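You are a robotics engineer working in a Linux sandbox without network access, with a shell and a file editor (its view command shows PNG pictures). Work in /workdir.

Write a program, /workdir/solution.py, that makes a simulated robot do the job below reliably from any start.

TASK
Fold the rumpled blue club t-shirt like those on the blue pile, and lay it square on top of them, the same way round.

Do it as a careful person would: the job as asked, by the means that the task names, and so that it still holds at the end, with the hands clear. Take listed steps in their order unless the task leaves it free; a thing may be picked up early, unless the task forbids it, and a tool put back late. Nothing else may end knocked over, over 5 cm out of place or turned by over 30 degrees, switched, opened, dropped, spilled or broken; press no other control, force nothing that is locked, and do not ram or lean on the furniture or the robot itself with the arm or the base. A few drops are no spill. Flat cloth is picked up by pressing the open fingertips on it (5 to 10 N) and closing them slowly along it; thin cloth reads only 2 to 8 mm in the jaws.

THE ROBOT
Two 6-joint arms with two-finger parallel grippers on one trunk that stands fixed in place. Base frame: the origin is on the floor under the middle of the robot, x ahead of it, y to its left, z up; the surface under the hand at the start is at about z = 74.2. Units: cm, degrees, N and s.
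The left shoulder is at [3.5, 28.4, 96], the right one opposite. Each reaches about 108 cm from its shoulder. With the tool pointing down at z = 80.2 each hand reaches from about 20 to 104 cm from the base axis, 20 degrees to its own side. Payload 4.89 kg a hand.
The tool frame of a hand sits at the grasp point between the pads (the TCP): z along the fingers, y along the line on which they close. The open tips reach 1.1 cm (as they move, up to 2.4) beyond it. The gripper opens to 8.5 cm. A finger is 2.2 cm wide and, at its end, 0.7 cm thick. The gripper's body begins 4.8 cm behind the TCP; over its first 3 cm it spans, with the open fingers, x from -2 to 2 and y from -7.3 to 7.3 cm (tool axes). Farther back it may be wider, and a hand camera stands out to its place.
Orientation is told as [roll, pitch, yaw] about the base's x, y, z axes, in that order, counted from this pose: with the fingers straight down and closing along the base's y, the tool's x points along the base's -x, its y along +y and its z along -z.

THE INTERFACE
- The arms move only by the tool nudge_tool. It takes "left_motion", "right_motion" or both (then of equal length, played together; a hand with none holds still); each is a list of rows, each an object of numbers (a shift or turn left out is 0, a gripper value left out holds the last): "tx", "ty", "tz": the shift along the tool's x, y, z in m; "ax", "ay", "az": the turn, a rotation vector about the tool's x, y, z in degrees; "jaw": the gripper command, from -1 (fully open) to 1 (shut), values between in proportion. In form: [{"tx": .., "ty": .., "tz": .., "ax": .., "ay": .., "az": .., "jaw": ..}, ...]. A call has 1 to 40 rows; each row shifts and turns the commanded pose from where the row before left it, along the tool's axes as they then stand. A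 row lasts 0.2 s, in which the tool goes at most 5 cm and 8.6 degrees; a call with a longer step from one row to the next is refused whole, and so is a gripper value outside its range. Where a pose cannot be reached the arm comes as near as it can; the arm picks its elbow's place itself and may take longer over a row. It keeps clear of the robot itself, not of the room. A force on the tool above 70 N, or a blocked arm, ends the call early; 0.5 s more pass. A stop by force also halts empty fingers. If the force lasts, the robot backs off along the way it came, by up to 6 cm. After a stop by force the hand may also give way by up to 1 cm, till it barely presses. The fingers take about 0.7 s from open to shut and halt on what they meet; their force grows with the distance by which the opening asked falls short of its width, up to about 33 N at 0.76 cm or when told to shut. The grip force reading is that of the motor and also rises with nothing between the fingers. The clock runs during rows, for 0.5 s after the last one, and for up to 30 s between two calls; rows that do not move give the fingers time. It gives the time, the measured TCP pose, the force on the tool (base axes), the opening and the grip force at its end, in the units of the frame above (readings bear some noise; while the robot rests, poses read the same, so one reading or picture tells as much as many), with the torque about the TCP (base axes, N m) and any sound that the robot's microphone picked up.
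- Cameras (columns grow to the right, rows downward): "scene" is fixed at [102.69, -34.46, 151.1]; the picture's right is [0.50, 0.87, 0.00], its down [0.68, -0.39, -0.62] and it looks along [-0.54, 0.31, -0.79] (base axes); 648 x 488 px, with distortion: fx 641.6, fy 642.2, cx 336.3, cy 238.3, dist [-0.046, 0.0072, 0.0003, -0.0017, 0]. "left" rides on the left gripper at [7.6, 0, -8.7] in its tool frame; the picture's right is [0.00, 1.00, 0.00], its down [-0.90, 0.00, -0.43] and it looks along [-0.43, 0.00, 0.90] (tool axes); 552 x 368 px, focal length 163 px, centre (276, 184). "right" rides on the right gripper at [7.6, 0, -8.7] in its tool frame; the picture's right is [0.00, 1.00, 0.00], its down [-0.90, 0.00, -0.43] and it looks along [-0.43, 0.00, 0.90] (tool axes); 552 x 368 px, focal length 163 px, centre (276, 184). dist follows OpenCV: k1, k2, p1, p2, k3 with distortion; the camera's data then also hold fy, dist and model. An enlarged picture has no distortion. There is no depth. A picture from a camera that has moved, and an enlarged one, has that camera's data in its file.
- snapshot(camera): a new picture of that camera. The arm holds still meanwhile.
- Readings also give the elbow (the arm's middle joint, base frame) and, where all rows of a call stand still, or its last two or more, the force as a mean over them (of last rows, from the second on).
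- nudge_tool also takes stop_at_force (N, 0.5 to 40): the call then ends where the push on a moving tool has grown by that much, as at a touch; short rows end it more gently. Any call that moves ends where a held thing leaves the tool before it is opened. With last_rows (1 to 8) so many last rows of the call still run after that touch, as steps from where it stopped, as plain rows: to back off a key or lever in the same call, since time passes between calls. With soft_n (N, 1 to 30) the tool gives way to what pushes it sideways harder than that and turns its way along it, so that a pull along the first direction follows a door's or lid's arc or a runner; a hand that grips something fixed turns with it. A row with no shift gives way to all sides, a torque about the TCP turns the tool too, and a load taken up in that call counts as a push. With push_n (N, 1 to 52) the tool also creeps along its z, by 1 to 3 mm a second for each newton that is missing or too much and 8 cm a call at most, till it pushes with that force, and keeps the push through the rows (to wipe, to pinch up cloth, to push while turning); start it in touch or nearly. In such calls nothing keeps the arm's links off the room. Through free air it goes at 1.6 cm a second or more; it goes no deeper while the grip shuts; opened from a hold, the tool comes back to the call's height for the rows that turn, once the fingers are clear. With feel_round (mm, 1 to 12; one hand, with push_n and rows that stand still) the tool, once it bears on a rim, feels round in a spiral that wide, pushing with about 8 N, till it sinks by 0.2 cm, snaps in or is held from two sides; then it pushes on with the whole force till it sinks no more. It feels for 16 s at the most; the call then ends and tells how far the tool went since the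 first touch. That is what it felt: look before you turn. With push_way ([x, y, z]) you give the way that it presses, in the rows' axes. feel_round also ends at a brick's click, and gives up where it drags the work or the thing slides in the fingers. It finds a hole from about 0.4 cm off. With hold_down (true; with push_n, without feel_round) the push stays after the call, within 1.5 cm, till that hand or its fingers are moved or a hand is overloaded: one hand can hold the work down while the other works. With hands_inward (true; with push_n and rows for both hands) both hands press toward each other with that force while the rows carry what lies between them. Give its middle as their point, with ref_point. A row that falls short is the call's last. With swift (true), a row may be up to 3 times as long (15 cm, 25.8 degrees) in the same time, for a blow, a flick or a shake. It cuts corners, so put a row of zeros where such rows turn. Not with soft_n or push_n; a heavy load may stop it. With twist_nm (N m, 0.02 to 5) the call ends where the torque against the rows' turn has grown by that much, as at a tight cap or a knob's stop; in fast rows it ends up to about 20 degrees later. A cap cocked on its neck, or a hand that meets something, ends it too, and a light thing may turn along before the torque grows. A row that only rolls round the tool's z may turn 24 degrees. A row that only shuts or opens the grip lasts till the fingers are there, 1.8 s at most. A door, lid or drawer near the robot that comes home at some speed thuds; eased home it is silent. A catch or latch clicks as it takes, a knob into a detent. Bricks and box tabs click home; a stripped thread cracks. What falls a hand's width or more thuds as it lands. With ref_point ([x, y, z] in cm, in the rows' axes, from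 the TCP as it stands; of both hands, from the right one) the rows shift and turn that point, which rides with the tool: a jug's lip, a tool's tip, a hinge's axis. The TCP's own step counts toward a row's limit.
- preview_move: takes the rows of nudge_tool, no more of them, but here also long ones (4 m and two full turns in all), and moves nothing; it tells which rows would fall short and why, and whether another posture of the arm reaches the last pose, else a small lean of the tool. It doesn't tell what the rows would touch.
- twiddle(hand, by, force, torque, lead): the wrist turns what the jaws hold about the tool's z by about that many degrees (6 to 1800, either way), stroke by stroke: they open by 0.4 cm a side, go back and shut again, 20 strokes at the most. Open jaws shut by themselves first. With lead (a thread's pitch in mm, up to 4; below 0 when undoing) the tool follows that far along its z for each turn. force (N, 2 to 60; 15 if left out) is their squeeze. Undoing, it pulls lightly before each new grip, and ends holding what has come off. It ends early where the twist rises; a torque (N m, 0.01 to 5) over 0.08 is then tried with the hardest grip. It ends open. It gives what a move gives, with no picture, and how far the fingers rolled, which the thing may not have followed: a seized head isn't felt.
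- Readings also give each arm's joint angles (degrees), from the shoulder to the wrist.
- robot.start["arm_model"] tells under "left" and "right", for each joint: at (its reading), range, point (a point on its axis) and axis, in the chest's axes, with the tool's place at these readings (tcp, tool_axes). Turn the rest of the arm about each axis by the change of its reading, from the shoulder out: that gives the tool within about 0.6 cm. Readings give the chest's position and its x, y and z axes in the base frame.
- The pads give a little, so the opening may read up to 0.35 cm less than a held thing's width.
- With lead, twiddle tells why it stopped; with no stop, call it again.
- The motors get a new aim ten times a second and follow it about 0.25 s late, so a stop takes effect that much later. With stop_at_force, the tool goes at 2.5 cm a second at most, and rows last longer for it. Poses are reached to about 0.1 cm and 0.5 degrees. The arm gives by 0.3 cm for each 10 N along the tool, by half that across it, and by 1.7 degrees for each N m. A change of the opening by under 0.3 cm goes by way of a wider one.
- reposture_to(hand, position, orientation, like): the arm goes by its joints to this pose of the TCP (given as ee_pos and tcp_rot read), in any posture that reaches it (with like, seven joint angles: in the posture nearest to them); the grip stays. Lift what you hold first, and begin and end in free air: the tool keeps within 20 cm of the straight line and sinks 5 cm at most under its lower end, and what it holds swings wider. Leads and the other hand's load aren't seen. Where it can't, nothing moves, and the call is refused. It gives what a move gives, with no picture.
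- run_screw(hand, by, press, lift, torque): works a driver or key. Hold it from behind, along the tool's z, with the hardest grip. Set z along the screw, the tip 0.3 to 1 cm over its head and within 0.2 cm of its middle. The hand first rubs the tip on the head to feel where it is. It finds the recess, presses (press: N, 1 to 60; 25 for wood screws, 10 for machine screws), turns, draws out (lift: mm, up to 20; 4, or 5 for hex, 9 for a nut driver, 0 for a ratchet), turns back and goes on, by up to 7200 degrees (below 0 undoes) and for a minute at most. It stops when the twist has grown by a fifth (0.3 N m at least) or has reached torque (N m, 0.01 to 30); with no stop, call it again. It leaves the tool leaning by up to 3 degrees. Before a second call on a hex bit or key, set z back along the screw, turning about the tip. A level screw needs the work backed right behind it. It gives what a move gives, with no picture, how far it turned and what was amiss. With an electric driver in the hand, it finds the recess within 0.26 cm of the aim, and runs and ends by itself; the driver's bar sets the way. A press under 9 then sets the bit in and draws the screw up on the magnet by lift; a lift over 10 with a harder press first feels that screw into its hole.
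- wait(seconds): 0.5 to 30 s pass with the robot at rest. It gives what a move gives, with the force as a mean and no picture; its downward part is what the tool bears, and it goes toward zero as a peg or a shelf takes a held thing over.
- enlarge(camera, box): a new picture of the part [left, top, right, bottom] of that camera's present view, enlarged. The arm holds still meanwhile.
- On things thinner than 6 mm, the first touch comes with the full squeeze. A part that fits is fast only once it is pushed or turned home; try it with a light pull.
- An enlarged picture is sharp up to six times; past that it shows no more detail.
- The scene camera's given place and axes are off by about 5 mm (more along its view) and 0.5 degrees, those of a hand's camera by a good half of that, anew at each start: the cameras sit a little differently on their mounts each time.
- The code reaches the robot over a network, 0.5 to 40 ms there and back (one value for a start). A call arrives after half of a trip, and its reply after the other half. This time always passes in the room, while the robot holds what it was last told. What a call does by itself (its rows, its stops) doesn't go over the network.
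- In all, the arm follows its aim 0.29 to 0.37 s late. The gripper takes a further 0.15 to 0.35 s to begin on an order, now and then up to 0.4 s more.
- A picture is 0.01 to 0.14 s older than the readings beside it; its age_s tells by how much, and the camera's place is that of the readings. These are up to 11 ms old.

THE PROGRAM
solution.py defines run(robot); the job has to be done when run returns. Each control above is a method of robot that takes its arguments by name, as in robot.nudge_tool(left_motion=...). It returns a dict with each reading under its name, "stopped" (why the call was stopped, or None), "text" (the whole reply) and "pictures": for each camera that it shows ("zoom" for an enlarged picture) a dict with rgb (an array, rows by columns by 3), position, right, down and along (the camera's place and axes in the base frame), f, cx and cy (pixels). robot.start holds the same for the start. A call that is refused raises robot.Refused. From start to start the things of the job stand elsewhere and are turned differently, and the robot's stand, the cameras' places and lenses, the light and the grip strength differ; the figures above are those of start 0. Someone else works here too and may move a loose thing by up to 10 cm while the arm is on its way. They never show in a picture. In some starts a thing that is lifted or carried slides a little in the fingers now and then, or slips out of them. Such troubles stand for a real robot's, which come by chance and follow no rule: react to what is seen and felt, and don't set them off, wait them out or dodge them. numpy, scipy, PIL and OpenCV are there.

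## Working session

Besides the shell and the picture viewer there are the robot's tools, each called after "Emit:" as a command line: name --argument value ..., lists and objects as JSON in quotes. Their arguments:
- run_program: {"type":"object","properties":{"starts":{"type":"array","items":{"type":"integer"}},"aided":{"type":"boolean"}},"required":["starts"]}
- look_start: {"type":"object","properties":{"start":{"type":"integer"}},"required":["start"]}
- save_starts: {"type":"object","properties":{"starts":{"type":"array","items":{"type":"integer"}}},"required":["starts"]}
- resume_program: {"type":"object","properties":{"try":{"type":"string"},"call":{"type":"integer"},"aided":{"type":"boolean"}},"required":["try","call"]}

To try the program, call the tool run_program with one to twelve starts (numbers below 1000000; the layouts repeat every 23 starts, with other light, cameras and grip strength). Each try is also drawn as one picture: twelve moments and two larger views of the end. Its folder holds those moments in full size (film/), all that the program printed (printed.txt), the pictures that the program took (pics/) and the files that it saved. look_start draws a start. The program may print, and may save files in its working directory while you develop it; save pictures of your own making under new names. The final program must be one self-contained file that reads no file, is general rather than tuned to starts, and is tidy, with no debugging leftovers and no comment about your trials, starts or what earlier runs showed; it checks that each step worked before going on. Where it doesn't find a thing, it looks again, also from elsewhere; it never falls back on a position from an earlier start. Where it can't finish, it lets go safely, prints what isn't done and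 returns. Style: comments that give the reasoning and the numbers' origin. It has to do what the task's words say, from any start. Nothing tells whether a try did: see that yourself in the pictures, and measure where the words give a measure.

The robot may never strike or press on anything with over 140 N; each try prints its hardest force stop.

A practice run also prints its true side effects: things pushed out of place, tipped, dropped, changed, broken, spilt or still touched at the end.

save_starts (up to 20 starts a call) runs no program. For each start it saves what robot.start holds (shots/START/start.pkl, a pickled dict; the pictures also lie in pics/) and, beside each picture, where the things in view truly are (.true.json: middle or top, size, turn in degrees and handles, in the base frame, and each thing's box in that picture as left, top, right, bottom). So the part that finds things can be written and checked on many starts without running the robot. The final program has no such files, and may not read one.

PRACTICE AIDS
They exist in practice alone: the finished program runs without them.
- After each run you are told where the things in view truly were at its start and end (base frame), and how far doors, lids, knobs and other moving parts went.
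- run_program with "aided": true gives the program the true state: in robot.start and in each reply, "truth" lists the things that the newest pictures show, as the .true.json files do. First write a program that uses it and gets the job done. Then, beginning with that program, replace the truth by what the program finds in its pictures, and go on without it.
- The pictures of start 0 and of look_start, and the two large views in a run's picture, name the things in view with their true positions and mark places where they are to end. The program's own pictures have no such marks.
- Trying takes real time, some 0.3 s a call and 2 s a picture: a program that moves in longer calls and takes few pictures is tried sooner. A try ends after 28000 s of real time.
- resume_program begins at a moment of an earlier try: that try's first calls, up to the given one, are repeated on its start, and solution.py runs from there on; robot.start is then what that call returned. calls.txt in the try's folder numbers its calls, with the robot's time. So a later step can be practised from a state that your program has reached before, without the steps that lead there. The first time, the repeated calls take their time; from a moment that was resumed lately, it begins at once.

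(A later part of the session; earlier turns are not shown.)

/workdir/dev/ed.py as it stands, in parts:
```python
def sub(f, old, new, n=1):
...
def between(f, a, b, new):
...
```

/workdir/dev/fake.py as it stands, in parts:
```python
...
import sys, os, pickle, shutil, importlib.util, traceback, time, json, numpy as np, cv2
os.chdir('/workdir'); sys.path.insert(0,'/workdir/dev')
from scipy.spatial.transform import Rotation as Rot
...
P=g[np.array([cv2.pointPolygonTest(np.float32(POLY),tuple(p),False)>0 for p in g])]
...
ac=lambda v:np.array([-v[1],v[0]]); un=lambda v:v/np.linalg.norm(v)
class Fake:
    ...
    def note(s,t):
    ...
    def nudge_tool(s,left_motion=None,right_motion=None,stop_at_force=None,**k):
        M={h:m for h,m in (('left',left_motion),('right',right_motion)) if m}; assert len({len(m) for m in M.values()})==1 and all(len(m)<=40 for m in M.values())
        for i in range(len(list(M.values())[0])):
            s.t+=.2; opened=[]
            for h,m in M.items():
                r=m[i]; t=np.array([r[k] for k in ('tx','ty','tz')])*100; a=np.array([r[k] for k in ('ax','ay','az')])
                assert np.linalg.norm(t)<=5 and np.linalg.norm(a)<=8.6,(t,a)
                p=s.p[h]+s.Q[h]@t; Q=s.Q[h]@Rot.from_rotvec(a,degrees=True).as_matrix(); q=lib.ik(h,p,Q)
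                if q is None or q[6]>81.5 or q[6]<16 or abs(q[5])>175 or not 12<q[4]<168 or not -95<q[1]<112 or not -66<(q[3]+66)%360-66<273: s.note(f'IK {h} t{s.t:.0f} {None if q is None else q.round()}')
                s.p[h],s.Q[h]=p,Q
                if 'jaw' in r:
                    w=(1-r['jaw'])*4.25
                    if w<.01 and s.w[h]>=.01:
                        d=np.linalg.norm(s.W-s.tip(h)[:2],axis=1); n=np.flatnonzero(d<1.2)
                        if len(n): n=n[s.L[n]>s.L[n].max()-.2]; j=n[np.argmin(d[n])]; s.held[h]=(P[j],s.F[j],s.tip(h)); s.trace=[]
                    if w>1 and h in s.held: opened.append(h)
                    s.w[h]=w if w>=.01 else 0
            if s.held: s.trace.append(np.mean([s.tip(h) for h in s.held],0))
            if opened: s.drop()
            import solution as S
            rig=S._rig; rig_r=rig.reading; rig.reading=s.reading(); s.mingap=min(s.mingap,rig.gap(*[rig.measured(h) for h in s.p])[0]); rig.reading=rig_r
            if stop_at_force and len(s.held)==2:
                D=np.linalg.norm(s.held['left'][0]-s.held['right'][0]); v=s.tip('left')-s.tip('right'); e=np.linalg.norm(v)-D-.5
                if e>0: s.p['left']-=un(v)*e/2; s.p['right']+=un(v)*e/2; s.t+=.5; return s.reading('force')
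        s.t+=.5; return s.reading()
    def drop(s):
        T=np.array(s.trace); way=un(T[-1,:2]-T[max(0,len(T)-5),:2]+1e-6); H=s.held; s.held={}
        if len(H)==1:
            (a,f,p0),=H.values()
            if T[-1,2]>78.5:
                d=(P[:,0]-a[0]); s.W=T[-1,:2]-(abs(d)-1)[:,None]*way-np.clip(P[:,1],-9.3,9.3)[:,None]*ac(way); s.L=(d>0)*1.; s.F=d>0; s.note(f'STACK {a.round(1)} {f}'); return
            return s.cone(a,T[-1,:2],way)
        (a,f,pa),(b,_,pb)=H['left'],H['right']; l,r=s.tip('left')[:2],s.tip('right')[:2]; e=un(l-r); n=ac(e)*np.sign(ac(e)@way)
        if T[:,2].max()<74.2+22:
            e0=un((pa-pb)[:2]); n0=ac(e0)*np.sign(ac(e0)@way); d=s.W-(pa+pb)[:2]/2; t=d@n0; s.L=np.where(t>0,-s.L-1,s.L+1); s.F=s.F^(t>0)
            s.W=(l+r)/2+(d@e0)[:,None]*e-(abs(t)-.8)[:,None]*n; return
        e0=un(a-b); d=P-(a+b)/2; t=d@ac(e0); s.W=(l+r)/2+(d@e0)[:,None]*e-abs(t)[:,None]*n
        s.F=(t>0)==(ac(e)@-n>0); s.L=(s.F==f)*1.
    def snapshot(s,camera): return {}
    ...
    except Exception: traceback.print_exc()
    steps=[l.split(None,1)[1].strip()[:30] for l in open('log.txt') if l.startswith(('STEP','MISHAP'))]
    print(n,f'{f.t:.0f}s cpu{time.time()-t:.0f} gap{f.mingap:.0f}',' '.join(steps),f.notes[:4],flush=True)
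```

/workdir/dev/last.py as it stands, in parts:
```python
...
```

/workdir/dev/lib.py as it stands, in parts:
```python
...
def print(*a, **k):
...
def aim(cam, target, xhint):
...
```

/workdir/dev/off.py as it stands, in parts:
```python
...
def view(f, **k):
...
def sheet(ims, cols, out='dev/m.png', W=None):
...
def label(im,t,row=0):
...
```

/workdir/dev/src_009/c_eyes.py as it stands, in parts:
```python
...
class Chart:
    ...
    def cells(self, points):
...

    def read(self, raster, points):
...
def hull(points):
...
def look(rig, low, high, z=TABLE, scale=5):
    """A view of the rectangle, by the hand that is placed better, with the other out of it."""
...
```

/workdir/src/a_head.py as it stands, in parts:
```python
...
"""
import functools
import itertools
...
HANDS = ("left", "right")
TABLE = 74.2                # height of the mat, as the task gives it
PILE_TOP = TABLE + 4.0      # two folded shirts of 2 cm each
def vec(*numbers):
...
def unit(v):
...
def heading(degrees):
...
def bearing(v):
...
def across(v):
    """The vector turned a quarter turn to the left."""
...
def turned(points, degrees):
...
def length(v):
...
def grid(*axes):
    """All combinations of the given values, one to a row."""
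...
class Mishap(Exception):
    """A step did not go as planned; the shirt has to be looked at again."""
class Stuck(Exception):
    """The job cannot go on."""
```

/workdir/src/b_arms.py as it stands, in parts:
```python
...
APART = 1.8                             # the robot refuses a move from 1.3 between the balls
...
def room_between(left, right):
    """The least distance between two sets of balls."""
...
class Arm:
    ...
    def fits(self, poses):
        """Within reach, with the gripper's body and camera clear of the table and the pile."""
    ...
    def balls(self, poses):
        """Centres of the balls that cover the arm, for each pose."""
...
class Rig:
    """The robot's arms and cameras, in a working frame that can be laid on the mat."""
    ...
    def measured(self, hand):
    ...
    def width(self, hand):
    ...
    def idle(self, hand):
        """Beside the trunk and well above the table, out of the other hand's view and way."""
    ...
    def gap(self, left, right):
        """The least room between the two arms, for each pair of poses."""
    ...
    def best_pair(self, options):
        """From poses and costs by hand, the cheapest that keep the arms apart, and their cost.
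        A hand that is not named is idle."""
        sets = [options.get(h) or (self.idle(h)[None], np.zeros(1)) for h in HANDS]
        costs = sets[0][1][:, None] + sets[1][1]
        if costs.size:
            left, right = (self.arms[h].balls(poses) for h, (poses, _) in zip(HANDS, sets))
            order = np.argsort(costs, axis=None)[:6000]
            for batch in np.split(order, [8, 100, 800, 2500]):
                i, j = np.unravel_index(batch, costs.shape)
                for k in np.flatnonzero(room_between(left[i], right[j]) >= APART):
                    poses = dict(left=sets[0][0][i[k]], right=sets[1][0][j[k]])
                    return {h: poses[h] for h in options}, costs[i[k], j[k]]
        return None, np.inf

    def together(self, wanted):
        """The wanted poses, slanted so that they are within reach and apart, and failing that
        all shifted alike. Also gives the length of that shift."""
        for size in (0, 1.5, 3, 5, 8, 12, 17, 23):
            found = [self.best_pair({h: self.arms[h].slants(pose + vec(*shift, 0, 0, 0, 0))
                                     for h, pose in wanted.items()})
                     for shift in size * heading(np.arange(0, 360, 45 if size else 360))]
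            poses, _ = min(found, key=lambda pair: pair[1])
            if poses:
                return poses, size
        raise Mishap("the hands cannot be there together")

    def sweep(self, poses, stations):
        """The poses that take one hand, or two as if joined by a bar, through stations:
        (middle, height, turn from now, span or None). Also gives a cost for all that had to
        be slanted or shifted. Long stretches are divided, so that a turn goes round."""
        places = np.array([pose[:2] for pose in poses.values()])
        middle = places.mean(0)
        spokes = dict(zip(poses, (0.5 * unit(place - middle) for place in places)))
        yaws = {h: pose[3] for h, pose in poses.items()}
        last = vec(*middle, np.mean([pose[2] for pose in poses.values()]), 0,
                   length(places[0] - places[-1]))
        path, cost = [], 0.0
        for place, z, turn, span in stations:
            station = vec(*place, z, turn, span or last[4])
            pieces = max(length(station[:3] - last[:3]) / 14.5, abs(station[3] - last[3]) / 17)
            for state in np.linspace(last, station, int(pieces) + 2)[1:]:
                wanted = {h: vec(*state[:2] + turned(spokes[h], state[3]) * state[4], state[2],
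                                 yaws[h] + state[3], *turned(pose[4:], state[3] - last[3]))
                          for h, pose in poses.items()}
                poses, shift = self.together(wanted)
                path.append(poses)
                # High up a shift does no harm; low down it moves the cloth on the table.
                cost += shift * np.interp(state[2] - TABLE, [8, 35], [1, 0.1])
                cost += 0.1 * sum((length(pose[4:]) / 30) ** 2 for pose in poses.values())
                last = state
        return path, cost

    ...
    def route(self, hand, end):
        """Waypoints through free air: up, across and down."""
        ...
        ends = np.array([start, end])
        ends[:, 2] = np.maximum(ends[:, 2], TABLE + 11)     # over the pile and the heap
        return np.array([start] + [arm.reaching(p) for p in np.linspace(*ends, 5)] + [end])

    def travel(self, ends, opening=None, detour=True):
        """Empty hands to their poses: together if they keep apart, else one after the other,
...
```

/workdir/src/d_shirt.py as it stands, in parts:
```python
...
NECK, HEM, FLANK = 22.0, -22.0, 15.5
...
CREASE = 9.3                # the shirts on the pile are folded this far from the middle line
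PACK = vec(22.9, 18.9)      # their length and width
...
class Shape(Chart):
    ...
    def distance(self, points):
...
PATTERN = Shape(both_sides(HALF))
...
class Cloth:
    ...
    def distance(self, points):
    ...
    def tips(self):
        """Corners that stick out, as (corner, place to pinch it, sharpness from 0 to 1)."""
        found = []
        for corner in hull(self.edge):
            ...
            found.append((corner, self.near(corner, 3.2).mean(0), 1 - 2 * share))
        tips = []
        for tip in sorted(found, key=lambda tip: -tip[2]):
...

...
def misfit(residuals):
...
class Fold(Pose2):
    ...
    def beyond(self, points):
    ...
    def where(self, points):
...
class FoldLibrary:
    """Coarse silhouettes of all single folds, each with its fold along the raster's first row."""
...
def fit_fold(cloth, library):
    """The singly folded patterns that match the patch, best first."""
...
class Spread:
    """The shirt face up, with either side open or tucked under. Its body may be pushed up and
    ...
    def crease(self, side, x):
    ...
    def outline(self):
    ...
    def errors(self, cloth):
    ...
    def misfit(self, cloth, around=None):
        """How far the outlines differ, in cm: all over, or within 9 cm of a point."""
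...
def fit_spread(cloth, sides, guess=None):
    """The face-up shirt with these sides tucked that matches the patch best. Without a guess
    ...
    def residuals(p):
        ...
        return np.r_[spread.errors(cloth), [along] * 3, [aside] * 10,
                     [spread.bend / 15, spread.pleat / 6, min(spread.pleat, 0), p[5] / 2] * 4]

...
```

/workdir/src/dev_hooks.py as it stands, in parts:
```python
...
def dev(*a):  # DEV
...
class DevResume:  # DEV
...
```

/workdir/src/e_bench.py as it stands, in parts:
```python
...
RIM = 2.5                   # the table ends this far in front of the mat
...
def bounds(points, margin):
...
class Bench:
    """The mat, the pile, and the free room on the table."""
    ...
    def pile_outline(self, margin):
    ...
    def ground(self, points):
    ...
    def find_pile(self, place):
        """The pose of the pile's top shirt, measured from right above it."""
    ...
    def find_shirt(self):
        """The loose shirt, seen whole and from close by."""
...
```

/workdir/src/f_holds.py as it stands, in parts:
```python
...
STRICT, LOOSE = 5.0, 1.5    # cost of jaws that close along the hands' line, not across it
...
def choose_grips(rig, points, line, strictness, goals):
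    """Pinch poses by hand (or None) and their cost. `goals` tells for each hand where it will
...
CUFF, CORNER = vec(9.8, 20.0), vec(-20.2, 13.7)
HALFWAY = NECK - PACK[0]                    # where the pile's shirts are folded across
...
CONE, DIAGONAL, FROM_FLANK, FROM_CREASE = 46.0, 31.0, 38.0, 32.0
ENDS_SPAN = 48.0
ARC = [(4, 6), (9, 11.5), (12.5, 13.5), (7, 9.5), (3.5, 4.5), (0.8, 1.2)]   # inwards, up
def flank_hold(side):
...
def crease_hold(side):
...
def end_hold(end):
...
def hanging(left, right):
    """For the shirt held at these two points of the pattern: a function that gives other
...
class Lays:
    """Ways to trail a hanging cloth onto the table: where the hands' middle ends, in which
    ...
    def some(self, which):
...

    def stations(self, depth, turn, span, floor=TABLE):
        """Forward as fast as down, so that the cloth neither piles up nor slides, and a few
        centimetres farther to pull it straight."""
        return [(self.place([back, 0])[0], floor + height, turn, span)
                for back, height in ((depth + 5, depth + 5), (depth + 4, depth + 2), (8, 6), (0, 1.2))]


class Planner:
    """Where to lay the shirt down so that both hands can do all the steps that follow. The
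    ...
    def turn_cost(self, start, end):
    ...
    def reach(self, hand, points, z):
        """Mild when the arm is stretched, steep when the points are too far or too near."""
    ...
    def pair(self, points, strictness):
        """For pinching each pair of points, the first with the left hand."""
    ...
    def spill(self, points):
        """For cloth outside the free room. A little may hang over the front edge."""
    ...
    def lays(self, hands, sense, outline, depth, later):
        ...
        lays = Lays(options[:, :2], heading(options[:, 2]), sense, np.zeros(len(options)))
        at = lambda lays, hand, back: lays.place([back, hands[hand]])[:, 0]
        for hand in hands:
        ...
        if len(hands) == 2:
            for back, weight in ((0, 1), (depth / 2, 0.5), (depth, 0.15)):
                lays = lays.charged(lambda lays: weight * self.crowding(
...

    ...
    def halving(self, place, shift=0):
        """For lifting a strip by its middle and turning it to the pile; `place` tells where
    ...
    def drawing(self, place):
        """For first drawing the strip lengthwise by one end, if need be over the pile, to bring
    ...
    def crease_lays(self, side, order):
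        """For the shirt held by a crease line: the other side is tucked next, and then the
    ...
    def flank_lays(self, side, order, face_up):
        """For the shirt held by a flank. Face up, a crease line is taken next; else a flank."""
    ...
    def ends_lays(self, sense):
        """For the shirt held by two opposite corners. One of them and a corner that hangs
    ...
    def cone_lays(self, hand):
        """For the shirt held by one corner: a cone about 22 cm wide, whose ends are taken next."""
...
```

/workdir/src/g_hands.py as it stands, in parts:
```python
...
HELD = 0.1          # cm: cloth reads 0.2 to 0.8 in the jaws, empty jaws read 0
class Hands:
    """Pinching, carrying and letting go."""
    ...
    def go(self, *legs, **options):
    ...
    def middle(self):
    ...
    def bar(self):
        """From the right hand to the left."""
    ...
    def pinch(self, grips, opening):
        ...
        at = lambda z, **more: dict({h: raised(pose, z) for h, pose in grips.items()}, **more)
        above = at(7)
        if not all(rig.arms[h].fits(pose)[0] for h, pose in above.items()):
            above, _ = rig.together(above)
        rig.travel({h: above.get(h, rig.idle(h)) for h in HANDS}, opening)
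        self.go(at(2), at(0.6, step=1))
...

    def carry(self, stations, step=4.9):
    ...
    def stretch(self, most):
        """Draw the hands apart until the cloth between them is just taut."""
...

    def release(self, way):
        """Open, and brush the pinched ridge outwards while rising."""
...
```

```bash
cd /workdir; cat > src/z_job.py <<'EOF'
# ---------------------------------------------------------------- the job

MOST_STEPS = 40
MOST_STEPS = 12  # DEV
# A way to take the shirt in both hands: its own cost, the two places (the left hand's first),
# the lays that may follow, and the hands' distance once the cloth is taut.
Hold = collections.namedtuple("Hold", "cost points lays span")


def landmark(cloth, fold, point):
    """Where to pinch this point of a folded pattern, and whether another layer is in the way
    (0: no, 1: one lies beneath, 2: one lies on top or the point is not found)."""
    place = fold.where(point)
    rim = np.abs(fold.beyond(point)) < 4        # at the fold's end both layers are the same spot
    out = unit(place - fold.where(0.9 * point))
    near = cloth.near(place, 6)
    if not len(near):
        return place, 2
    clearance = fold.clearance(point)[0]
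    if rim or clearance > -2.5 or cloth.distance(place)[0] > -1:
        corner = near[np.argmax(near @ out - 0.5 * np.abs((near - place) @ across(out)))]
        place = cloth.near(corner, 3.4).mean(0)
    if rim or clearance > 1:
        return place, 0
    return place, 1 if (fold.beyond(point) > 0) == fold.flap_on_top else 2


def crease_ends(cloth, spread, side):
    """The two places to pinch for this side's crease, 2 cm within the cloth's real ends."""
    x = np.arange(HEM - 4, NECK + 4, 0.2)
    y = np.full_like(x, CREASE)
    if len(spread.creases) == 1:    # make up for half of the first crease's error, for the width
        y = CREASE + 0.5 * (CREASE - spread.crease(-side, x))
    line = spread.place(np.c_[x, side * y])
    within = np.flatnonzero(cloth.distance(line) < 0)
    return line[[within[-1] - 10, within[0] + 10]] if len(within) > 100 else None


def is_neat(cloth, spread):
    """Flat, with nothing sticking out, and creased about where the pile's shirts are."""
    creases = np.array([spread.crease(side, np.array([-18, 0, 18])) for side in spread.creases])
    return (spread.misfit(cloth) < 0.8 and spread.errors(cloth).max() < 3 and spread.pleat < 3
            and np.abs(creases - CREASE).max() < 2.2
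            and np.abs(creases.mean(0) - CREASE).max() * len(creases) < 2.4)


class Job:
    """Each step begins with a fresh look, so a shirt that has slipped, been moved or fallen
    badly is simply taken up again from the state that it is in."""

    def __init__(self, robot):
        self.rig = Rig(robot)
        self.hands = Hands(self.rig)
        self.library = FoldLibrary()
        self.bench = self.planner = None
        self.steps = []
        self.tucked = ()        # the sides that should be lying tucked under
        self.chance = np.random.default_rng(0)

    def run(self):
        self.bench = Bench(self.rig)
        self.planner = Planner(self.bench)
        cloth = self.bench.heap
        for _ in range(MOST_STEPS):
            try:
                if self.step(cloth or self.bench.find_shirt()):
                    return
            except Mishap as mishap:
                dev("MISHAP", mishap)  # DEV
                self.steps.append("mishap")
                self.recover()
            cloth = None
        self.bench.find_shirt()  # DEV
        raise Stuck("the shirt would not lie as it should")

    def step(self, cloth):
        """Do the most advanced thing that the shirt's state allows. True when all is done."""
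        spread = fit_spread(cloth, self.tucked)
        neat = spread and self.tucked and is_neat(cloth, spread)
        dev_state(cloth, spread, None, neat)  # DEV
        if neat and len(self.tucked) == 2 and self.tries("stack") < 3:
            return self.stack(spread)
        if neat and len(self.tucked) == 1 and self.tries("tuck") < 3 and self.tuck(cloth, spread):
            return False
        if spread and self.tries("crease") < 3 and self.take_crease(cloth, spread):
            return False
        folds = fit_fold(cloth, self.library) if cloth.area > 620 and len(self.tucked) < 2 else []
        fold = folds[0] if folds and folds[0].misfit + folds[0].doubt < 1.55 else None
        dev_state(cloth, spread, folds, neat)  # DEV
        if fold and self.tries("flank") < 4 and self.take_flank(cloth, fold):
            return False
        if self.steps[-1:] == ["corner"] or self.steps[-3:] == ["corner", "ends", "mishap"]:
            if not self.tries("ends") or cloth.area < 700:
                if self.take_ends(cloth):
                    return False
        self.take_corner(cloth, spread if spread and spread.misfit(cloth) < 1.2 else None, fold)
        return False

    def tries(self, name):
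        """How often this step was begun since the shirt last hung from one corner."""
        return list(itertools.takewhile(lambda step: step != "corner", self.steps[::-1])).count(name)

    def whim(self):
        """A random cost that grows with recent mishaps, so that they are not simply repeated."""
        return self.chance.uniform(0, 6 * self.steps[-4:].count("mishap"))

    def begin(self, name, grips, opening, outline):
        self.steps.append(name)
        dev("STEP", name, *[x for h in grips for x in (h, grips[h])])  # DEV
        self.hands.pinch(grips, opening)
        self.bench.expected = bounds(outline, 6)

    def recover(self):
        """After a mishap, set down whatever is still held."""
        rig, hands = self.rig, self.hands
        for _ in range(3):
            try:
                high = [h for h in hands.holding if rig.width(h) >= HELD
                        and rig.aim[h][2] > self.bench.ground(rig.aim[h][:2]) + 5]
                if high:
                    hand = min(high, key=lambda h: self.planner.cone_lays(h).costs.min())
                    hands.keep(hand)
                    self.steps.append("corner")
                    self.trail_alone(hand)
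                elif hands.holding:
                    hands.release(vec(0, 0))
                return
            except Mishap as mishap:
                dev("MISHAP again", mishap)  # DEV
                continue
        raise Stuck("the arms are blocked")

    def take_corner(self, cloth, spread, fold):
        """Hang the shirt from one corner, which shakes out any tangle, and trail it."""
        options = [(-40 * sharp + self.chance.uniform(0, self.steps.count("corner")), point)
                   for _, point, sharp in cloth.tips()]
        for side in (1, -1):    # a hem corner is best: the opposite cuff then hangs lowest
            if spread and side not in spread.creases:
                options.append((-30, spread.place(CORNER * [1, side])))
            elif fold:
                point, hidden = landmark(cloth, fold, CORNER * [1, side])
                options.append((10 * hidden - 25, point))
        best = np.inf, None
        for (cost, point), hand in itertools.product(options, HANDS):
            lays = self.planner.cone_lays(hand)
            cost += lays.costs.min() + self.whim()
            if cost < best[0] and point[0] > 1.2 - RIM and cloth.distance(point)[0] < 0:
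                grips, strain = choose_grips(self.rig, {hand: point}, vec(1, 0), 0,
                                             {hand: (lays.ends[np.argmin(lays.costs)], 0)})
                best = min(best, (cost + strain, grips), key=lambda option: option[0])
        if best[1] is None:
            raise Stuck("the shirt is out of reach")
        self.begin("corner", best[1], 3.5, cloth.edge)
        self.trail_alone(*best[1])

    def trail_alone(self, hand):
        lays, here = self.planner.cone_lays(hand), self.hands.middle()
        lay = lays.some(np.argmin(lays.costs + length(lays.place([CONE, 0])[:, 0] - here) / 100))
        self.tucked = ()
        self.bench.expected = bounds(lay.place(grid([0, CONE + 4], [-11, 11])), 6)
        stations = lay.stations(CONE, 0, None)
        self.hands.carry([(0.8 * here + 0.2 * stations[0][0], TABLE + 38, 0, None), *stations])
        self.hands.release(lay.ways)

    def take_ends(self, cloth):
        """Take the trailed shirt by its two ends. Between two opposite corners it hangs with a
        single fold, which can be recognised."""
        holds = [Hold(-length(a[0] - b[0]) - 15 * (a[2] + b[2]), np.array([a[1], b[1]]),
                      self.planner.ends_lays(sense), ENDS_SPAN)
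                 for a, b in itertools.permutations(cloth.tips(), 2) for sense in (1, -1)
                 if length(a[0] - b[0]) > 28]
        return self.rehang("ends", holds, LOOSE, DIAGONAL + 2, 53)

    def take_flank(self, cloth, fold):
        """Hold the shirt by the cuff and the hem corner of one side. No cloth lies beyond that
        line, so it hangs in one layer and can be laid flat, either side up."""
        holds = []
        for side in (1, -1):
            points, hidden = zip(*(landmark(cloth, fold, point) for point in flank_hold(side)))
            if max(hidden) < 2 and length(points[0] - points[1]) > 20:
                true_side = side if fold.face_up else -side
                holds += [Hold(8 * sum(hidden) + (0 if up else 6), np.array(points)[::order],
                               self.planner.flank_lays(true_side, order, up), length(CUFF - CORNER))
                          for order in (1, -1) for up in (True, False)]
        return self.rehang("flank", holds, LOOSE, FROM_FLANK, 38)

    def take_crease(self, cloth, spread):
        """Hang the face-up shirt from the line of its first crease. That draws out any pleat,
        and as it is trailed down again the flap comes to lie underneath."""
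        holds, sides = [], {}
        for side in {1, -1} - set(spread.creases):
            points = crease_ends(cloth, spread, side)
            if points is None or spread.misfit(cloth) > 2.1:
                continue
            doubt = np.array([spread.misfit(cloth, point) for point in points])
            for order in (1, -1) if doubt.max() < 1.0 else ():
                lays = self.planner.crease_lays(side, order)
                holds.append(Hold(15 * np.maximum(doubt - 0.4, 0).sum(), points[::order], lays,
                                  length(np.diff(crease_hold(1), axis=0))[0]))
                sides[lays] = side
        hold = self.rehang("crease", holds, STRICT, FROM_CREASE, 40)
        if hold:
            self.tucked = (sides[hold.lays],)
        return hold

    def lift(self, here, lay, depth, turn, span):
        """Stations from the table to the end of a lay; at the second the shirt hangs free."""
        over = (here + lay.place([depth / 2, 0])[0]) / 2
        return [(over, TABLE + 0.8 * depth, turn / 2, None), *lay.stations(depth, turn, span)]

    def rehang(self, name, holds, strictness, depth, widest):
        """Take the best of these holds, lift the shirt, stretch it and trail it down again.
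        Returns that hold, or None if none is within reach."""
        planner, hands = self.planner, self.hands
        options = []
        for hold in holds:
            if hold.points[:, 0].min() > 1.2 - RIM:
                pinch = planner.pair(hold.points[None], strictness)[0]
                costs = (hold.lays.costs + hold.cost + self.whim()
                         + planner.turn_cost(hold.points[0] - hold.points[1], hold.lays.lines))
                options += [(costs[k] + min(pinch, 15), costs[k], hold, hold.lays.some(k))
                            for k in np.argsort(costs)[:2]]
        best = np.inf, None
        for estimate, cost, hold, lay in sorted(options, key=lambda option: option[0])[:10]:
            if estimate < best[0] - 1:
                turn = planner.turn(hold.points[0] - hold.points[1], lay.lines)
                grips, strain = self.try_out(hold.points, strictness, self.lift(
                    hold.points.mean(0), lay, depth, turn, hold.span))
                dev("  option", name, hold.points, "own", float(hold.cost), "lay", lay.costs, lay.ends, bearing(lay.ways), "turn", turn, "estimate", estimate - cost, "strain", strain)  # DEV
                if cost + strain < best[0] and strain < 45:
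                    best = cost + strain, (grips, hold, lay)
        if best[1] is None:
            return None
        grips, hold, lay = best[1]
        self.begin(name, grips, 3.0, lay.place(grid([-2, depth + 2], [-26, 26])))
        self.tucked = ()
        stations = lambda: self.lift(hands.middle(), lay, depth, planner.turn(hands.bar(), lay.lines), None)
        hands.carry(stations()[:2])
        hands.stretch(widest)
        hands.carry(stations()[2:])
        hands.release(lay.ways)
        return hold

    def try_out(self, points, strictness, stations):
        """The grips for two points and the cost of going on through the stations, in thought."""
        line = points[0] - points[1]
        end, _, turn, span = stations[-1]
        spoke = turned(unit(line), turn) * (span or length(line)) / 2
        grips, cost = choose_grips(self.rig, dict(zip(HANDS, points)), line, strictness,
                                   dict(left=(end + spoke, turn), right=(end - spoke, turn)))
        try:
            return grips, cost + (self.rig.sweep(grips, stations)[1] if grips else 0)
        except Mishap:
            return None, np.inf

    def tuck(self, cloth, spread):
        """Lift the second side by its crease line just until its flap hangs, and trail it back."""
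        side = -self.tucked[0]
        points = crease_ends(cloth, spread, side)
        if points is None or points[:, 0].min() < 1.2 - RIM:
            return False
        out = turned(vec(0, side), spread.angle)
        arc = [(points.mean(0) - back * out, TABLE + height, 0, None) for back, height in ARC]
        grips, cost = min((self.try_out(points[::order], STRICT, arc) for order in (1, -1)),
                          key=lambda option: option[1])
        dev("  option tuck", points, cost)  # DEV
        if cost > 30:
            return False
        self.begin("tuck", grips, 2.6, spread.outline())
        self.tucked = (1, -1)
        self.hands.carry(arc, step=3.5)
        self.hands.release(out)
        return True

    def draw(self, spread, shift, order):
        """Draw the strip lengthwise by one end, and find it again."""
        along = heading(spread.angle) * shift
        points = np.array([spread.place([x, np.sign(y) * (spread.crease(np.sign(y), x) - 1.9)])
                           for x, y in end_hold(shift)[::order]])
        end = points.mean(0) + along
        floor = self.bench.ground(points + along).max()
        stations = [(points.mean(0), floor + 3, 0, None), (end, floor + 3, 0, None), (end, floor + 1.5, 0, None)]
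        grips, cost = self.try_out(points, LOOSE, stations)
        dev("  option draw", points, shift, cost)  # DEV
        if not grips:
            raise Mishap("the strip is out of reach")
        self.begin("draw", grips, 2.6, spread.outline() + along)
        self.hands.carry(stations, step=3)
        self.hands.release(unit(along))
        guess = Spread(spread.p + vec(0, *along, *[0] * 7), (1, -1))
        cloth = self.bench.find_shirt()
        spread = fit_spread(cloth, (1, -1), guess)
        dev_state(cloth, spread, None, is_neat(cloth, spread))  # DEV
        if spread.misfit(cloth) > 1.2:
            raise Mishap("the strip has come undone")
        return spread

    def stack(self, spread):
        """Lift the strip by its middle, which folds it in half, and trail it onto the pile."""
        bench, planner, hands = self.bench, self.planner, self.hands
        pile = bench.pile = bench.find_pile(bench.pile.place([NECK - PACK[0] / 2, 0]))
        place = lambda points: spread.place(points)[None]
        costs = {None: planner.halving(place), **planner.drawing(place)}
        choice = min(costs, key=lambda key: costs[key][0])
        dev("  halving", costs[None], choice, costs[choice])  # DEV
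        if choice:
            spread = self.draw(spread, *choice)
        points = spread.place([(HALFWAY, side * (spread.crease(side, HALFWAY) - 1.9)) for side in (1, -1)])
        way = -heading(pile.angle)
        lay = Lays(pile.place([HALFWAY + 1, 0]), way, -1, 0)
        turn = planner.turn(points[0] - points[1], lay.lines)
        stations = [(points.mean(0), TABLE + 28, 0, None)] + [
            (lay.place([back, 0])[0], PILE_TOP + height, turn, None)
            for back, height in ((24, 25), (23, 21), (6, 5.5), (0, 1.5))]
        grips, cost = self.try_out(points, STRICT, stations)
        dev("  option stack", points, cost)  # DEV
        if not grips:
            self.steps.append("stack")
            return False
        self.begin("stack", grips, 2.6, bench.pile_outline(0))
        self.tucked = ()
        hands.carry(stations[:2], step=3.5)
        self.rig.robot.snapshot(camera="scene")  # DEV
        hands.carry([(end, z, 0, None) for end, z, _, _ in stations[2:]], step=3)
        self.rig.robot.snapshot(camera="scene")  # DEV
        hands.release(way)
        look(self.rig, *bounds(bench.pile_outline(0), 9), PILE_TOP + 1, 8)
        self.rig.travel({h: self.rig.idle(h) for h in HANDS})
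        return True


def dev_state(cloth, spread, folds, neat):  # DEV
    v = cloth.view; im = np.ascontiguousarray(v.rgb[::-1, ::-1, ::-1])  # DEV
    px = lambda p: np.int32(np.array(v.shape)[::-1] - 1 - v.cells(p)[:, ::-1])  # DEV
    text = f"A{cloth.area:.0f} P{cloth.print_area:.0f}"  # DEV
    if folds: text += f" fold {folds[0].misfit:.2f}+{folds[0].doubt:.1f} up{folds[0].face_up:d}"  # DEV
    if spread: text += f" m{spread.misfit(cloth):.2f} x{spread.errors(cloth).max():.1f} p{spread.pleat:.1f} b{spread.bend:.0f} " + " ".join(str(c.round(1)) for c in spread.creases.values()) + " neat" * bool(neat)  # DEV
    if folds:  # DEV
        for q, t in zip(px(folds[0].where(PATTERN.edge)), (folds[0].beyond(PATTERN.edge) > 0) == folds[0].flap_on_top): cv2.circle(im, tuple(q), 1, (0, 255, 255) if t else (60, 60, 255), -1)  # DEV
    elif spread:  # DEV
        for q in px(spread.outline())[::2]: cv2.circle(im, tuple(q), 1, (0, 255, 0), -1)  # DEV
    cv2.imwrite(f"s{_n[0]:02d}.png", im); dev("STATE", _n[0], text)  # DEV


def run(robot):
    robot = DevResume(robot)  # DEV
    job = Job(robot)
    try:
        job.run()
    except (Stuck, Mishap) as trouble:
        print("Not done:", trouble)
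EOF
cat > /tmp/e4.py <<'EOF'
import sys; sys.path.insert(0,'/workdir/dev')
from ed import *
sub('a_head.py','import functools','import collections\nimport functools')
sub('g_hands.py','''    def release(self, way):''','''    def keep(self, hand):
        """Leave the cloth to this hand alone."""
        for other in set(self.holding) - {hand}:
            self.go({other: self.rig.aim[other], "opening": 3.5})
            self.rig.travel({other: self.rig.idle(other)})
        self.holding = [hand]

    def release(self, way):''')
sub('f_holds.py','((depth + 5, depth + 5), (depth + 4','((depth + 5, depth + 7), (depth + 4')
sub('d_shirt.py','''[spread.bend / 15, spread.pleat / 6,''','''[spread.bend / (15, 6, 1)[len(sides)], spread.pleat / 6,''')
between('d_shirt.py','        """Corners that stick out,','        tips = []','''        """Corners that stick out, as (corner, place to pinch it, sharpness). The sharpness is
        0 on a straight edge and 0.5 at a right angle; taken close up, it tells a true corner
        of the shirt from a rounded lobe of the heap."""
        found = []
        for corner in hull(self.edge):
            share = [len(self.near(corner, r)) / (np.pi * (r * self.view.scale) ** 2) for r in (2, 2.8, 5)]
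            found.append((corner, self.near(corner, 3.2).mean(0), 1 - 2 * np.mean(share)))
''')
# the stand-in robot: two-hand stack, draw, full-lift crease
p='/workdir/dev/fake.py'; s=open(p).read()
s=s.replace('''        if T[:,2].max()<74.2+22:
''','''        if np.linalg.norm(l-r)<20:
            if T[:,2].max()<74.2+12: s.W=s.W+(l+r-pa[:2]-pb[:2])/2; s.note('DRAW'); return
            d=P[:,0]-(a[0]+b[0])/2; y=np.where(abs(P[:,1])>9.3,np.sign(P[:,1])*18.6-P[:,1],P[:,1]); s.W=(l+r)/2-(abs(d)-1)[:,None]*n+y[:,None]*e; s.F=(d>0)&(abs(P[:,1])<9.3); s.L=s.F*1.; s.note(f'STACK {a.round(1)} {b.round(1)} {f}'); return
        if T[:,2].max()<74.2+22:
''')
s=s.replace("s.F=(t>0)==(ac(e)@-n>0); s.L=(s.F==f)*1.","s.F=(t>0)==(ac(e)@-n>0); s.L=(s.F==f)*1.")
open(p,'w').write(s)
EOF
python3 /tmp/e4.py; python3 dev/build.py; (python3 dev/fake.py 0 13 2 4 > /tmp/f1.txt 2>&1 &  python3 dev/fake.py 12 19 7 33 > /tmp/f2.txt 2>&1; wait); cat /tmp/f1.txt /tmp/f2.txt | cut -c1-330
```

```text
1731 lines
0 146s cpu4 gap-1 corner right [41.0, 1.2, 74.2, ends left [20.0, -14.4, 74.3,  flank left [7.2, -7.4, 74.2, - crease left [3.9, -12.5, 74.2, tuck left [18.7, -11.1, 74.2,  stack left [2.6, -30.1, 74.8,  ['STACK [-1.2  7. ] [-0.8 -7. ] True']
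13 137s cpu6 gap4 corner right [28.2, 6.8, 74.2, ends left [29.8, -8.6, 74.2, - flank left [12.3, -26.2, 74.2, crease left [9.2, -12.6, 74.2, tuck left [40.0, -5.1, 74.2, 4 stack left [14.9, -4.2, 74.2,  ['STACK [-0.8  7.6] [-0.8 -7.4] True']
2 168s cpu4 gap2 corner right [40.3, 3.7, 74.2, ends left [2.5, -1.9, 74.2, -9 flank left [20.1, -2.5, 74.6,  crease left [13.1, -2.2, 74.4, tuck left [2.4, -5.3, 74.3, -8 draw left [19.4, -2.5, 74.6, - stack left [19.6, -4.7, 74.7,  ['DRAW', 'STACK [-0.   8.2] [-0.6 -7. ] True']
4 170s cpu4 gap-6 corner right [29.6, 7.7, 74.2, ends left [2.5, -2.1, 74.3, -9 flank left [3.0, -2.1, 74.3, - crease left [16.8, -2.4, 74.6, tuck left [1.9, -2.8, 74.3, -9 draw left [18.9, 4.0, 78.4, -4 stack left [18.7, -7.4, 74.8,  ['DRAW', 'STACK [-0.4  7.6] [-1.2 -7.4] True']
12 140s cpu5 gap2 corner right [39.8, -6.7, 74.2 ends left [34.3, -14.3, 74.2,  flank left [15.1, -9.6, 74.2,  crease left [25.7, -6.7, 74.2, tuck left [39.8, -7.2, 74.2, - stack left [21.4, -9.2, 74.3,  ['STACK [-0.6  7.4] [-0.8 -7. ] True']
19 143s cpu5 gap3 corner left [34.0, 12.4, 74.2, ends left [50.6, 12.3, 74.2, - flank left [41.6, -9.8, 74.2,  crease left [21.4, -2.6, 74.2, tuck left [18.5, -2.4, 74.2, - stack left [16.7, -20.6, 74.2, ['STACK [-1.   7.4] [-1.2 -7.4] True']
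7 145s cpu5 gap1 corner right [40.6, -7.7, 74.2 ends left [6.1, -11.5, 74.2, - flank left [12.3, -32.0, 74.3, crease left [33.0, -2.9, 74.2, tuck left [25.4, -13.9, 74.2,  stack left [24.6, -33.1, 74.6, ['STACK [-1.   6.6] [-0.8 -7.6] True']
33 140s cpu5 gap3 corner right [31.7, 6.3, 74.2, ends left [40.5, -8.6, 74.2, - flank left [13.8, -29.4, 74.2, crease left [6.9, -17.2, 74.2, tuck left [41.6, -5.0, 74.2, 3 stack left [16.3, -4.2, 74.2,  ['STACK [-0.8  7.6] [-1.  -7.2] True']
```

```bash
cd /workdir; python3 - <<'EOF'
p='/workdir/dev/fake.py'; s=open(p).read()
s=s.replace("s.mingap=min(s.mingap,rig.gap(*[rig.measured(h) for h in s.p])[0]); rig.reading=rig_r","ps=[rig.measured(h) for h in s.p]; g=rig.gap(*ps)[0]; s.mingap=min(s.mingap,g); rig.reading=rig_r\n            if g<1.0: open('log.txt','a').write(f'GAP {g:.1f} t{s.t:.1f} {ps[0].round()} {ps[1].round()}\\n')")
s=s.replace("l.split(None,1)[1].strip()[:30] for","(l.split()[1] if l[0]=='S' else l.strip()[:40]) for")
open(p,'w').write(s)
EOF
python3 dev/fake.py 0 4 | cut -c1-200; grep -B1 -A1 GAP runs/fake_start0/log.txt | cut -c1-200; grep -v "^   \[" runs/fake_start4/log.txt | cut -c1-200 | tail -42; python3 dev/last.py fake 8 230 0 4 2
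```

```text
0 146s cpu4 gap-1 corner ends flank crease tuck stack ['STACK [-1.2  7. ] [-0.8 -7. ] True']
4 170s cpu4 gap-6 corner ends flank crease tuck draw stack ['DRAW', 'STACK [-0.4  7.6] [-1.2 -7.4] True']
   [ 119.7 real     4] n=12    | l [0.6, 77.4, 108.0, 0.0, -0.0, -0.0] err 0.0 F [0.0, 0.0, 0.0] w3.5 g0 | r [0.6, -34.6, 108.0, 0.0, 0.0, 0.0] err 0.0 F [0.0, 0.0, 0.0] w3.5 g0
GAP -0.3 t124.1 [  2. -21.  87. -28.  24. -14.] [ 15. -30.  87.  -0.  -9.   0.]
GAP -0.9 t124.3 [  2. -26.  86. -29.  25. -15.] [ 16. -30.  86.  -0. -10.   0.]
GAP -0.0 t124.5 [  3. -30.  85. -30.  26. -15.] [ 16. -30.  85.  -0. -10.   0.]
GAP -0.0 t124.7 [  3. -30.  82. -30.  26. -15.] [ 16. -30.  81.  -0. -10.   0.]
   [ 125.2 real     4] n=25    | l [2.5, -30.1, 81.8, -30.5, 25.9, -15.2] err 0.0 F [0.0, 0.0, 0.0] w2.6 g0 | r [16.5, -29.9, 81.4, -0.5, -10.0, 0.1] err 0.0 F [0.0, 0.0, 0.0] w2.6 g0
GAP 0.5 t125.4 [  3. -30.  79. -30.  26. -15.] [ 16. -30.  79.  -0. -10.   0.]
   [ 126.5 real     4] n=4    | l [2.5, -30.1, 75.4, -30.5, 25.9, -15.2] err 0.0 F [0.0, 0.0, 0.0] w2.6 g0 | r [16.5, -29.9, 75.0, -0.5, -10.0, 0.1] err 0.0 F [0.0, 0.0, 0.0] w2.6 g0
--
   [ 128.9 real     4] n=2    | l [2.5, -30.1, 76.8, -30.5, 25.9, -15.2] err 0.0 F [0.0, 0.0, 0.0] w0.4 g0 | r [16.5, -29.9, 76.4, -0.5, -10.0, 0.1] err 0.0 F [0.0, 0.0, 0.0] w0.4 g0
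GAP 0.6 t129.1 [  3. -30.  80. -30.  25. -16.] [ 16. -30.  80.  -0.  -9.  -2.]
GAP 0.6 t129.3 [  3. -30.  83. -30.  24. -17.] [ 16. -30.  83.  -0.  -8.  -4.]
   [ 134.6 real     4] n=26    | l [26.1, 17.1, 103.2, -120.1, -15.6, -12.5] err 0.0 F [0.0, 0.0, 0.0] w0.4 g0 | r [26.4, 3.2, 103.2, -90.1, 1.8, 9.8] err 0.0 F [0.0, 0.0, 0.0] w0.4 g0
STATE 5 A265 P0
STATE 5 A265 P0
STEP corner right [29.6, 7.7, 74.2, -15.0, 0.0, -0.0]
view 6 eye [7.3, -26.1, 117.4]
STATE 6 A527 P0
STATE 6 A527 P0
  option ends [[2.5, -1.9], [1.6, -44.9]] own -60.0 lay 4.5 [9.0, -25.5] -160.0 turn 21.1 estimate 0.2 strain 1.2
STEP ends left [2.5, -2.1, 74.3, -91.1, -0.1, -5.0] right [1.6, -44.9, 74.2, -91.1, -0.0, -0.0]
span 44.4
view 7 eye [21.7, -18.9, 140.0]
STATE 7 A926 P0
STATE 7 A926 P0 fold 0.07+0.0 up0
  option flank [[2.8, -2.0], [31.2, -7.8]] own 0.0 lay 41.3 [4.5, -31.5] -150.0 turn -48.5 estimate 0.3 strain 2.1
STEP flank left [3.0, -2.1, 74.3, -11.5, 4.9, -1.0] right [31.2, -7.8, 74.2, -11.5, 0.0, -0.0]
span 28.3
view 8 eye [9.8, -17.4, 150.1]
STATE 8 A1359 P104 m0.17 x1.0 p0.1 b-1 
  option crease [[16.4, -2.0], [38.7, -26.6]] own 0.0 lay 18.3 [24.0, -21.0] 0.0 turn -42.2 estimate 1.1 strain 3.5
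  option crease [[16.4, -2.0], [38.7, -26.6]] own 0.0 lay 19.3 [37.5, -16.5] 20.0 turn -22.2 estimate 1.1 strain 3.7
STEP crease left [16.8, -2.4, 74.6, -47.8, 13.4, -14.8] right [38.7, -26.6, 74.2, -47.8, 0.0, -0.0]
GAP -0.2 t94.0 [ -6.  -4. 110. -84.  -8. -29.] [ -3. -36. 110. -84.   4.   4.]
GAP -2.4 t94.2 [ -8.  -4. 111. -86.  -8. -29.] [ -6. -37. 111. -86.   6.  -2.]
GAP -4.4 t94.4 [-10.  -4. 111. -87.  -9. -29.] [ -8. -37. 111. -87.   7.  -7.]
GAP -6.0 t94.6 [-11.  -5. 112. -89. -10. -28.] [-11. -37. 112. -89.   8. -12.]
span 32.1
GAP -0.7 t97.5 [ -6.  -5. 102. -90.  -9. -21.] [ -6. -37. 102. -90.  13. -19.]
view 9 eye [8.0, -21.0, 123.2]
STATE 9 A838 P104 m0.05 x0.2 p0.5 b0 [9.8 9. ] neat
  option tuck [[1.7, -33.9], [1.9, -2.6]] 0.2
STEP tuck left [1.9, -2.8, 74.3, -90.5, -0.0, -5.0] right [1.7, -33.9, 74.2, -90.5, -0.0, -0.0]
view 10 eye [4.3, -15.8, 119.6]
STATE 10 A695 P104 m0.04 x0.3 p0.0 b-0 [9.9 8.6] [ 9.2 10.1] neat
view 11 eye [13.0, 10.1, 113.0]
pile [13.0, 10.0] 0.3 0.3
  halving [42.6] (np.int64(-8), 1) [12.5]
  option draw [[18.6, 4.3], [3.7, 4.7]] -8 1.0
STEP draw left [18.9, 4.0, 78.4, -46.6, 6.9, -7.3] right [3.9, 4.8, 78.3, 13.4, 4.9, 1.2]
view 12 eye [11.2, -7.5, 105.9]
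STATE 12 A533 P101 m0.05 x0.2 p0.0 b-0 [9.6 8.3] [ 9.3 10.2] neat
  option stack [[18.5, -6.7], [3.6, -6.3]] 23.3
STEP stack left [18.7, -7.4, 74.8, 103.3, 8.0, -34.1] right [3.6, -6.3, 74.2, -1.7, 0.0, -0.0]
view 13 eye [13.0, 10.0, 116.0]
```

View /workdir/dev/m.png

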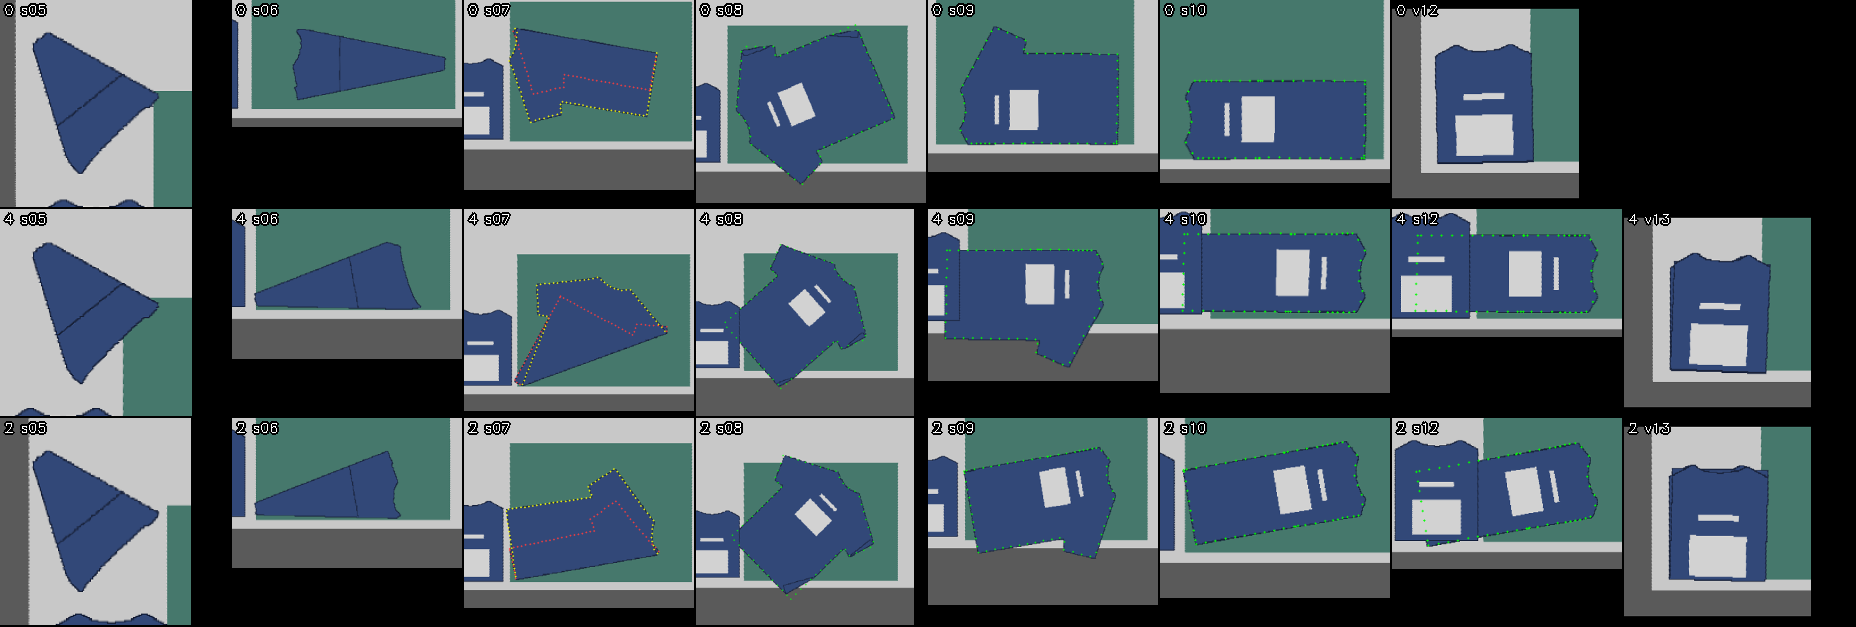

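```bash
cd /workdir; cat > /tmp/e5.py <<'EOF'
import sys; sys.path.insert(0,'/workdir/dev')
from ed import *
between('b_arms.py','        if costs.size:','    def together(','''        best = None, np.inf
        if costs.size:
            left, right = (self.arms[h].balls(poses) for h, (poses, _) in zip(HANDS, sets))
            order = np.argsort(costs, axis=None)[:6000]
            for batch in np.split(order, [4, 60, 400, 1500, 3000]):
                if not len(batch) or costs.flat[batch[0]] >= best[1]:
                    break
                i, j = np.unravel_index(batch, costs.shape)
                room = room_between(left[i], right[j])
                # Some room to spare is wanted for the way there.
                totals = np.where(room < APART, np.inf, costs[i, j] + 0.12 * np.maximum(6 - room, 0) ** 2)
                k = np.argmin(totals)
                if totals[k] < best[1]:
                    poses = dict(left=sets[0][0][i[k]], right=sets[1][0][j[k]])
                    best = {h: poses[h] for h in options}, totals[k]
        return best

''')
sub('b_arms.py','''                poses, shift = self.together(wanted)
                path.append(poses)
''','''                before, (poses, shift) = poses, self.together(wanted)
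                halfway = {h: (before[h] + poses[h]) / 2 for h in poses}
                if len(poses) == 2 and self.gap(**halfway)[0] < APART:
                    path.append(self.together(halfway)[0])
                    cost += 1
                path.append(poses)
''')
sub('f_holds.py','''    def stations(self, depth, turn, span, floor=TABLE):
        """Forward as fast as down, so that the cloth neither piles up nor slides, and a few
        centimetres farther to pull it straight."""
        return [(self.place([back, 0])[0], floor + height, turn, span)
''','''    def before(self, back):
        """Where the hands' middle is this far from the end. Before the table's front edge the
        cloth hangs free, so they need go no farther."""
        return np.maximum(self.ends - back * self.ways, [-RIM - 2, -np.inf])

    def stations(self, depth, turn, span):
        """Forward as fast as down, so that the cloth neither piles up nor slides, and a few
        centimetres farther to pull it straight."""
        return [(self.before(back), TABLE + height, turn, span)
''')
sub('f_holds.py','lays.place([back, hands[hand]])[:, 0]','lays.before(back) + hands[hand] * lays.lines')
sub('f_holds.py','(depth, 0.15)','(depth, 0.25)')
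sub('z_job.py','lay.place([depth / 2, 0])[0]','lay.before(depth / 2)')
sub('z_job.py','lays.place([CONE, 0])[:, 0]','lays.before(CONE)')
sub('z_job.py','(lay.place([back, 0])[0], PILE_TOP','(lay.before(back), PILE_TOP')
sub('g_hands.py','''        above = at(7)
        if not all(rig.arms[h].fits(pose)[0] for h, pose in above.items()):
            above, _ = rig.together(above)
''','''        above = at(10)
        if (not all(rig.arms[h].fits(pose)[0] for h, pose in above.items())
                or len(above) == 2 and rig.gap(**above)[0] < APART):
            above, _ = rig.together(above)
''')
sub('b_arms.py','TABLE + 11)     # over','TABLE + 10)     # over')
EOF
python3 /tmp/e5.py; python3 dev/build.py; cat > dev/t_show.py <<'EOF'
import sys; sys.path.insert(0,'/workdir/dev')
from t_plan import *
ims=[]
for n in map(int,sys.argv[1:]):
    b=bench(n); P=S.Planner(b)
    for kind in ('crease','flank'):
      for s,k in itertools.product((1,-1),repeat=2):
        L=P.crease_lays(s,k) if kind=='crease' else P.flank_lays(s,k,True); L=L.some(np.argmin(L.costs))
        held=(S.crease_hold if kind=='crease' else S.flank_hold)(s)[::k]; hang,_=S.hanging(*held)
        im=np.full((200,230,3),230,np.uint8); q=lambda p: np.int32(np.c_[(26-p[:,1])*2.6,(58-p[:,0])*2.6])
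        cv2.fillPoly(im,[q(b.mat)],(90,150,120)); cv2.fillPoly(im,[q(b.pile_outline(0))],(90,90,200)); cv2.line(im,(0,157),(230,157),(0,0,0))
        cv2.polylines(im,[q(L.place(hang(S.PATTERN.edge)))],True,(0,0,120))
        for p,c in zip(q(L.place(hang(held))),((255,0,0),(255,150,0))): cv2.circle(im,tuple(p),4,c,-1)
        label(im,f'{n} {kind} {s},{k} {L.costs:.1f} spill{P.spill(L.place(hang(S.PATTERN.edge[::5]))):.1f}'); ims.append(im)
sheet(ims,8)
EOF
python3 dev/t_show.py 4 2 0 12 19 13
```

```text
1748 lines
```

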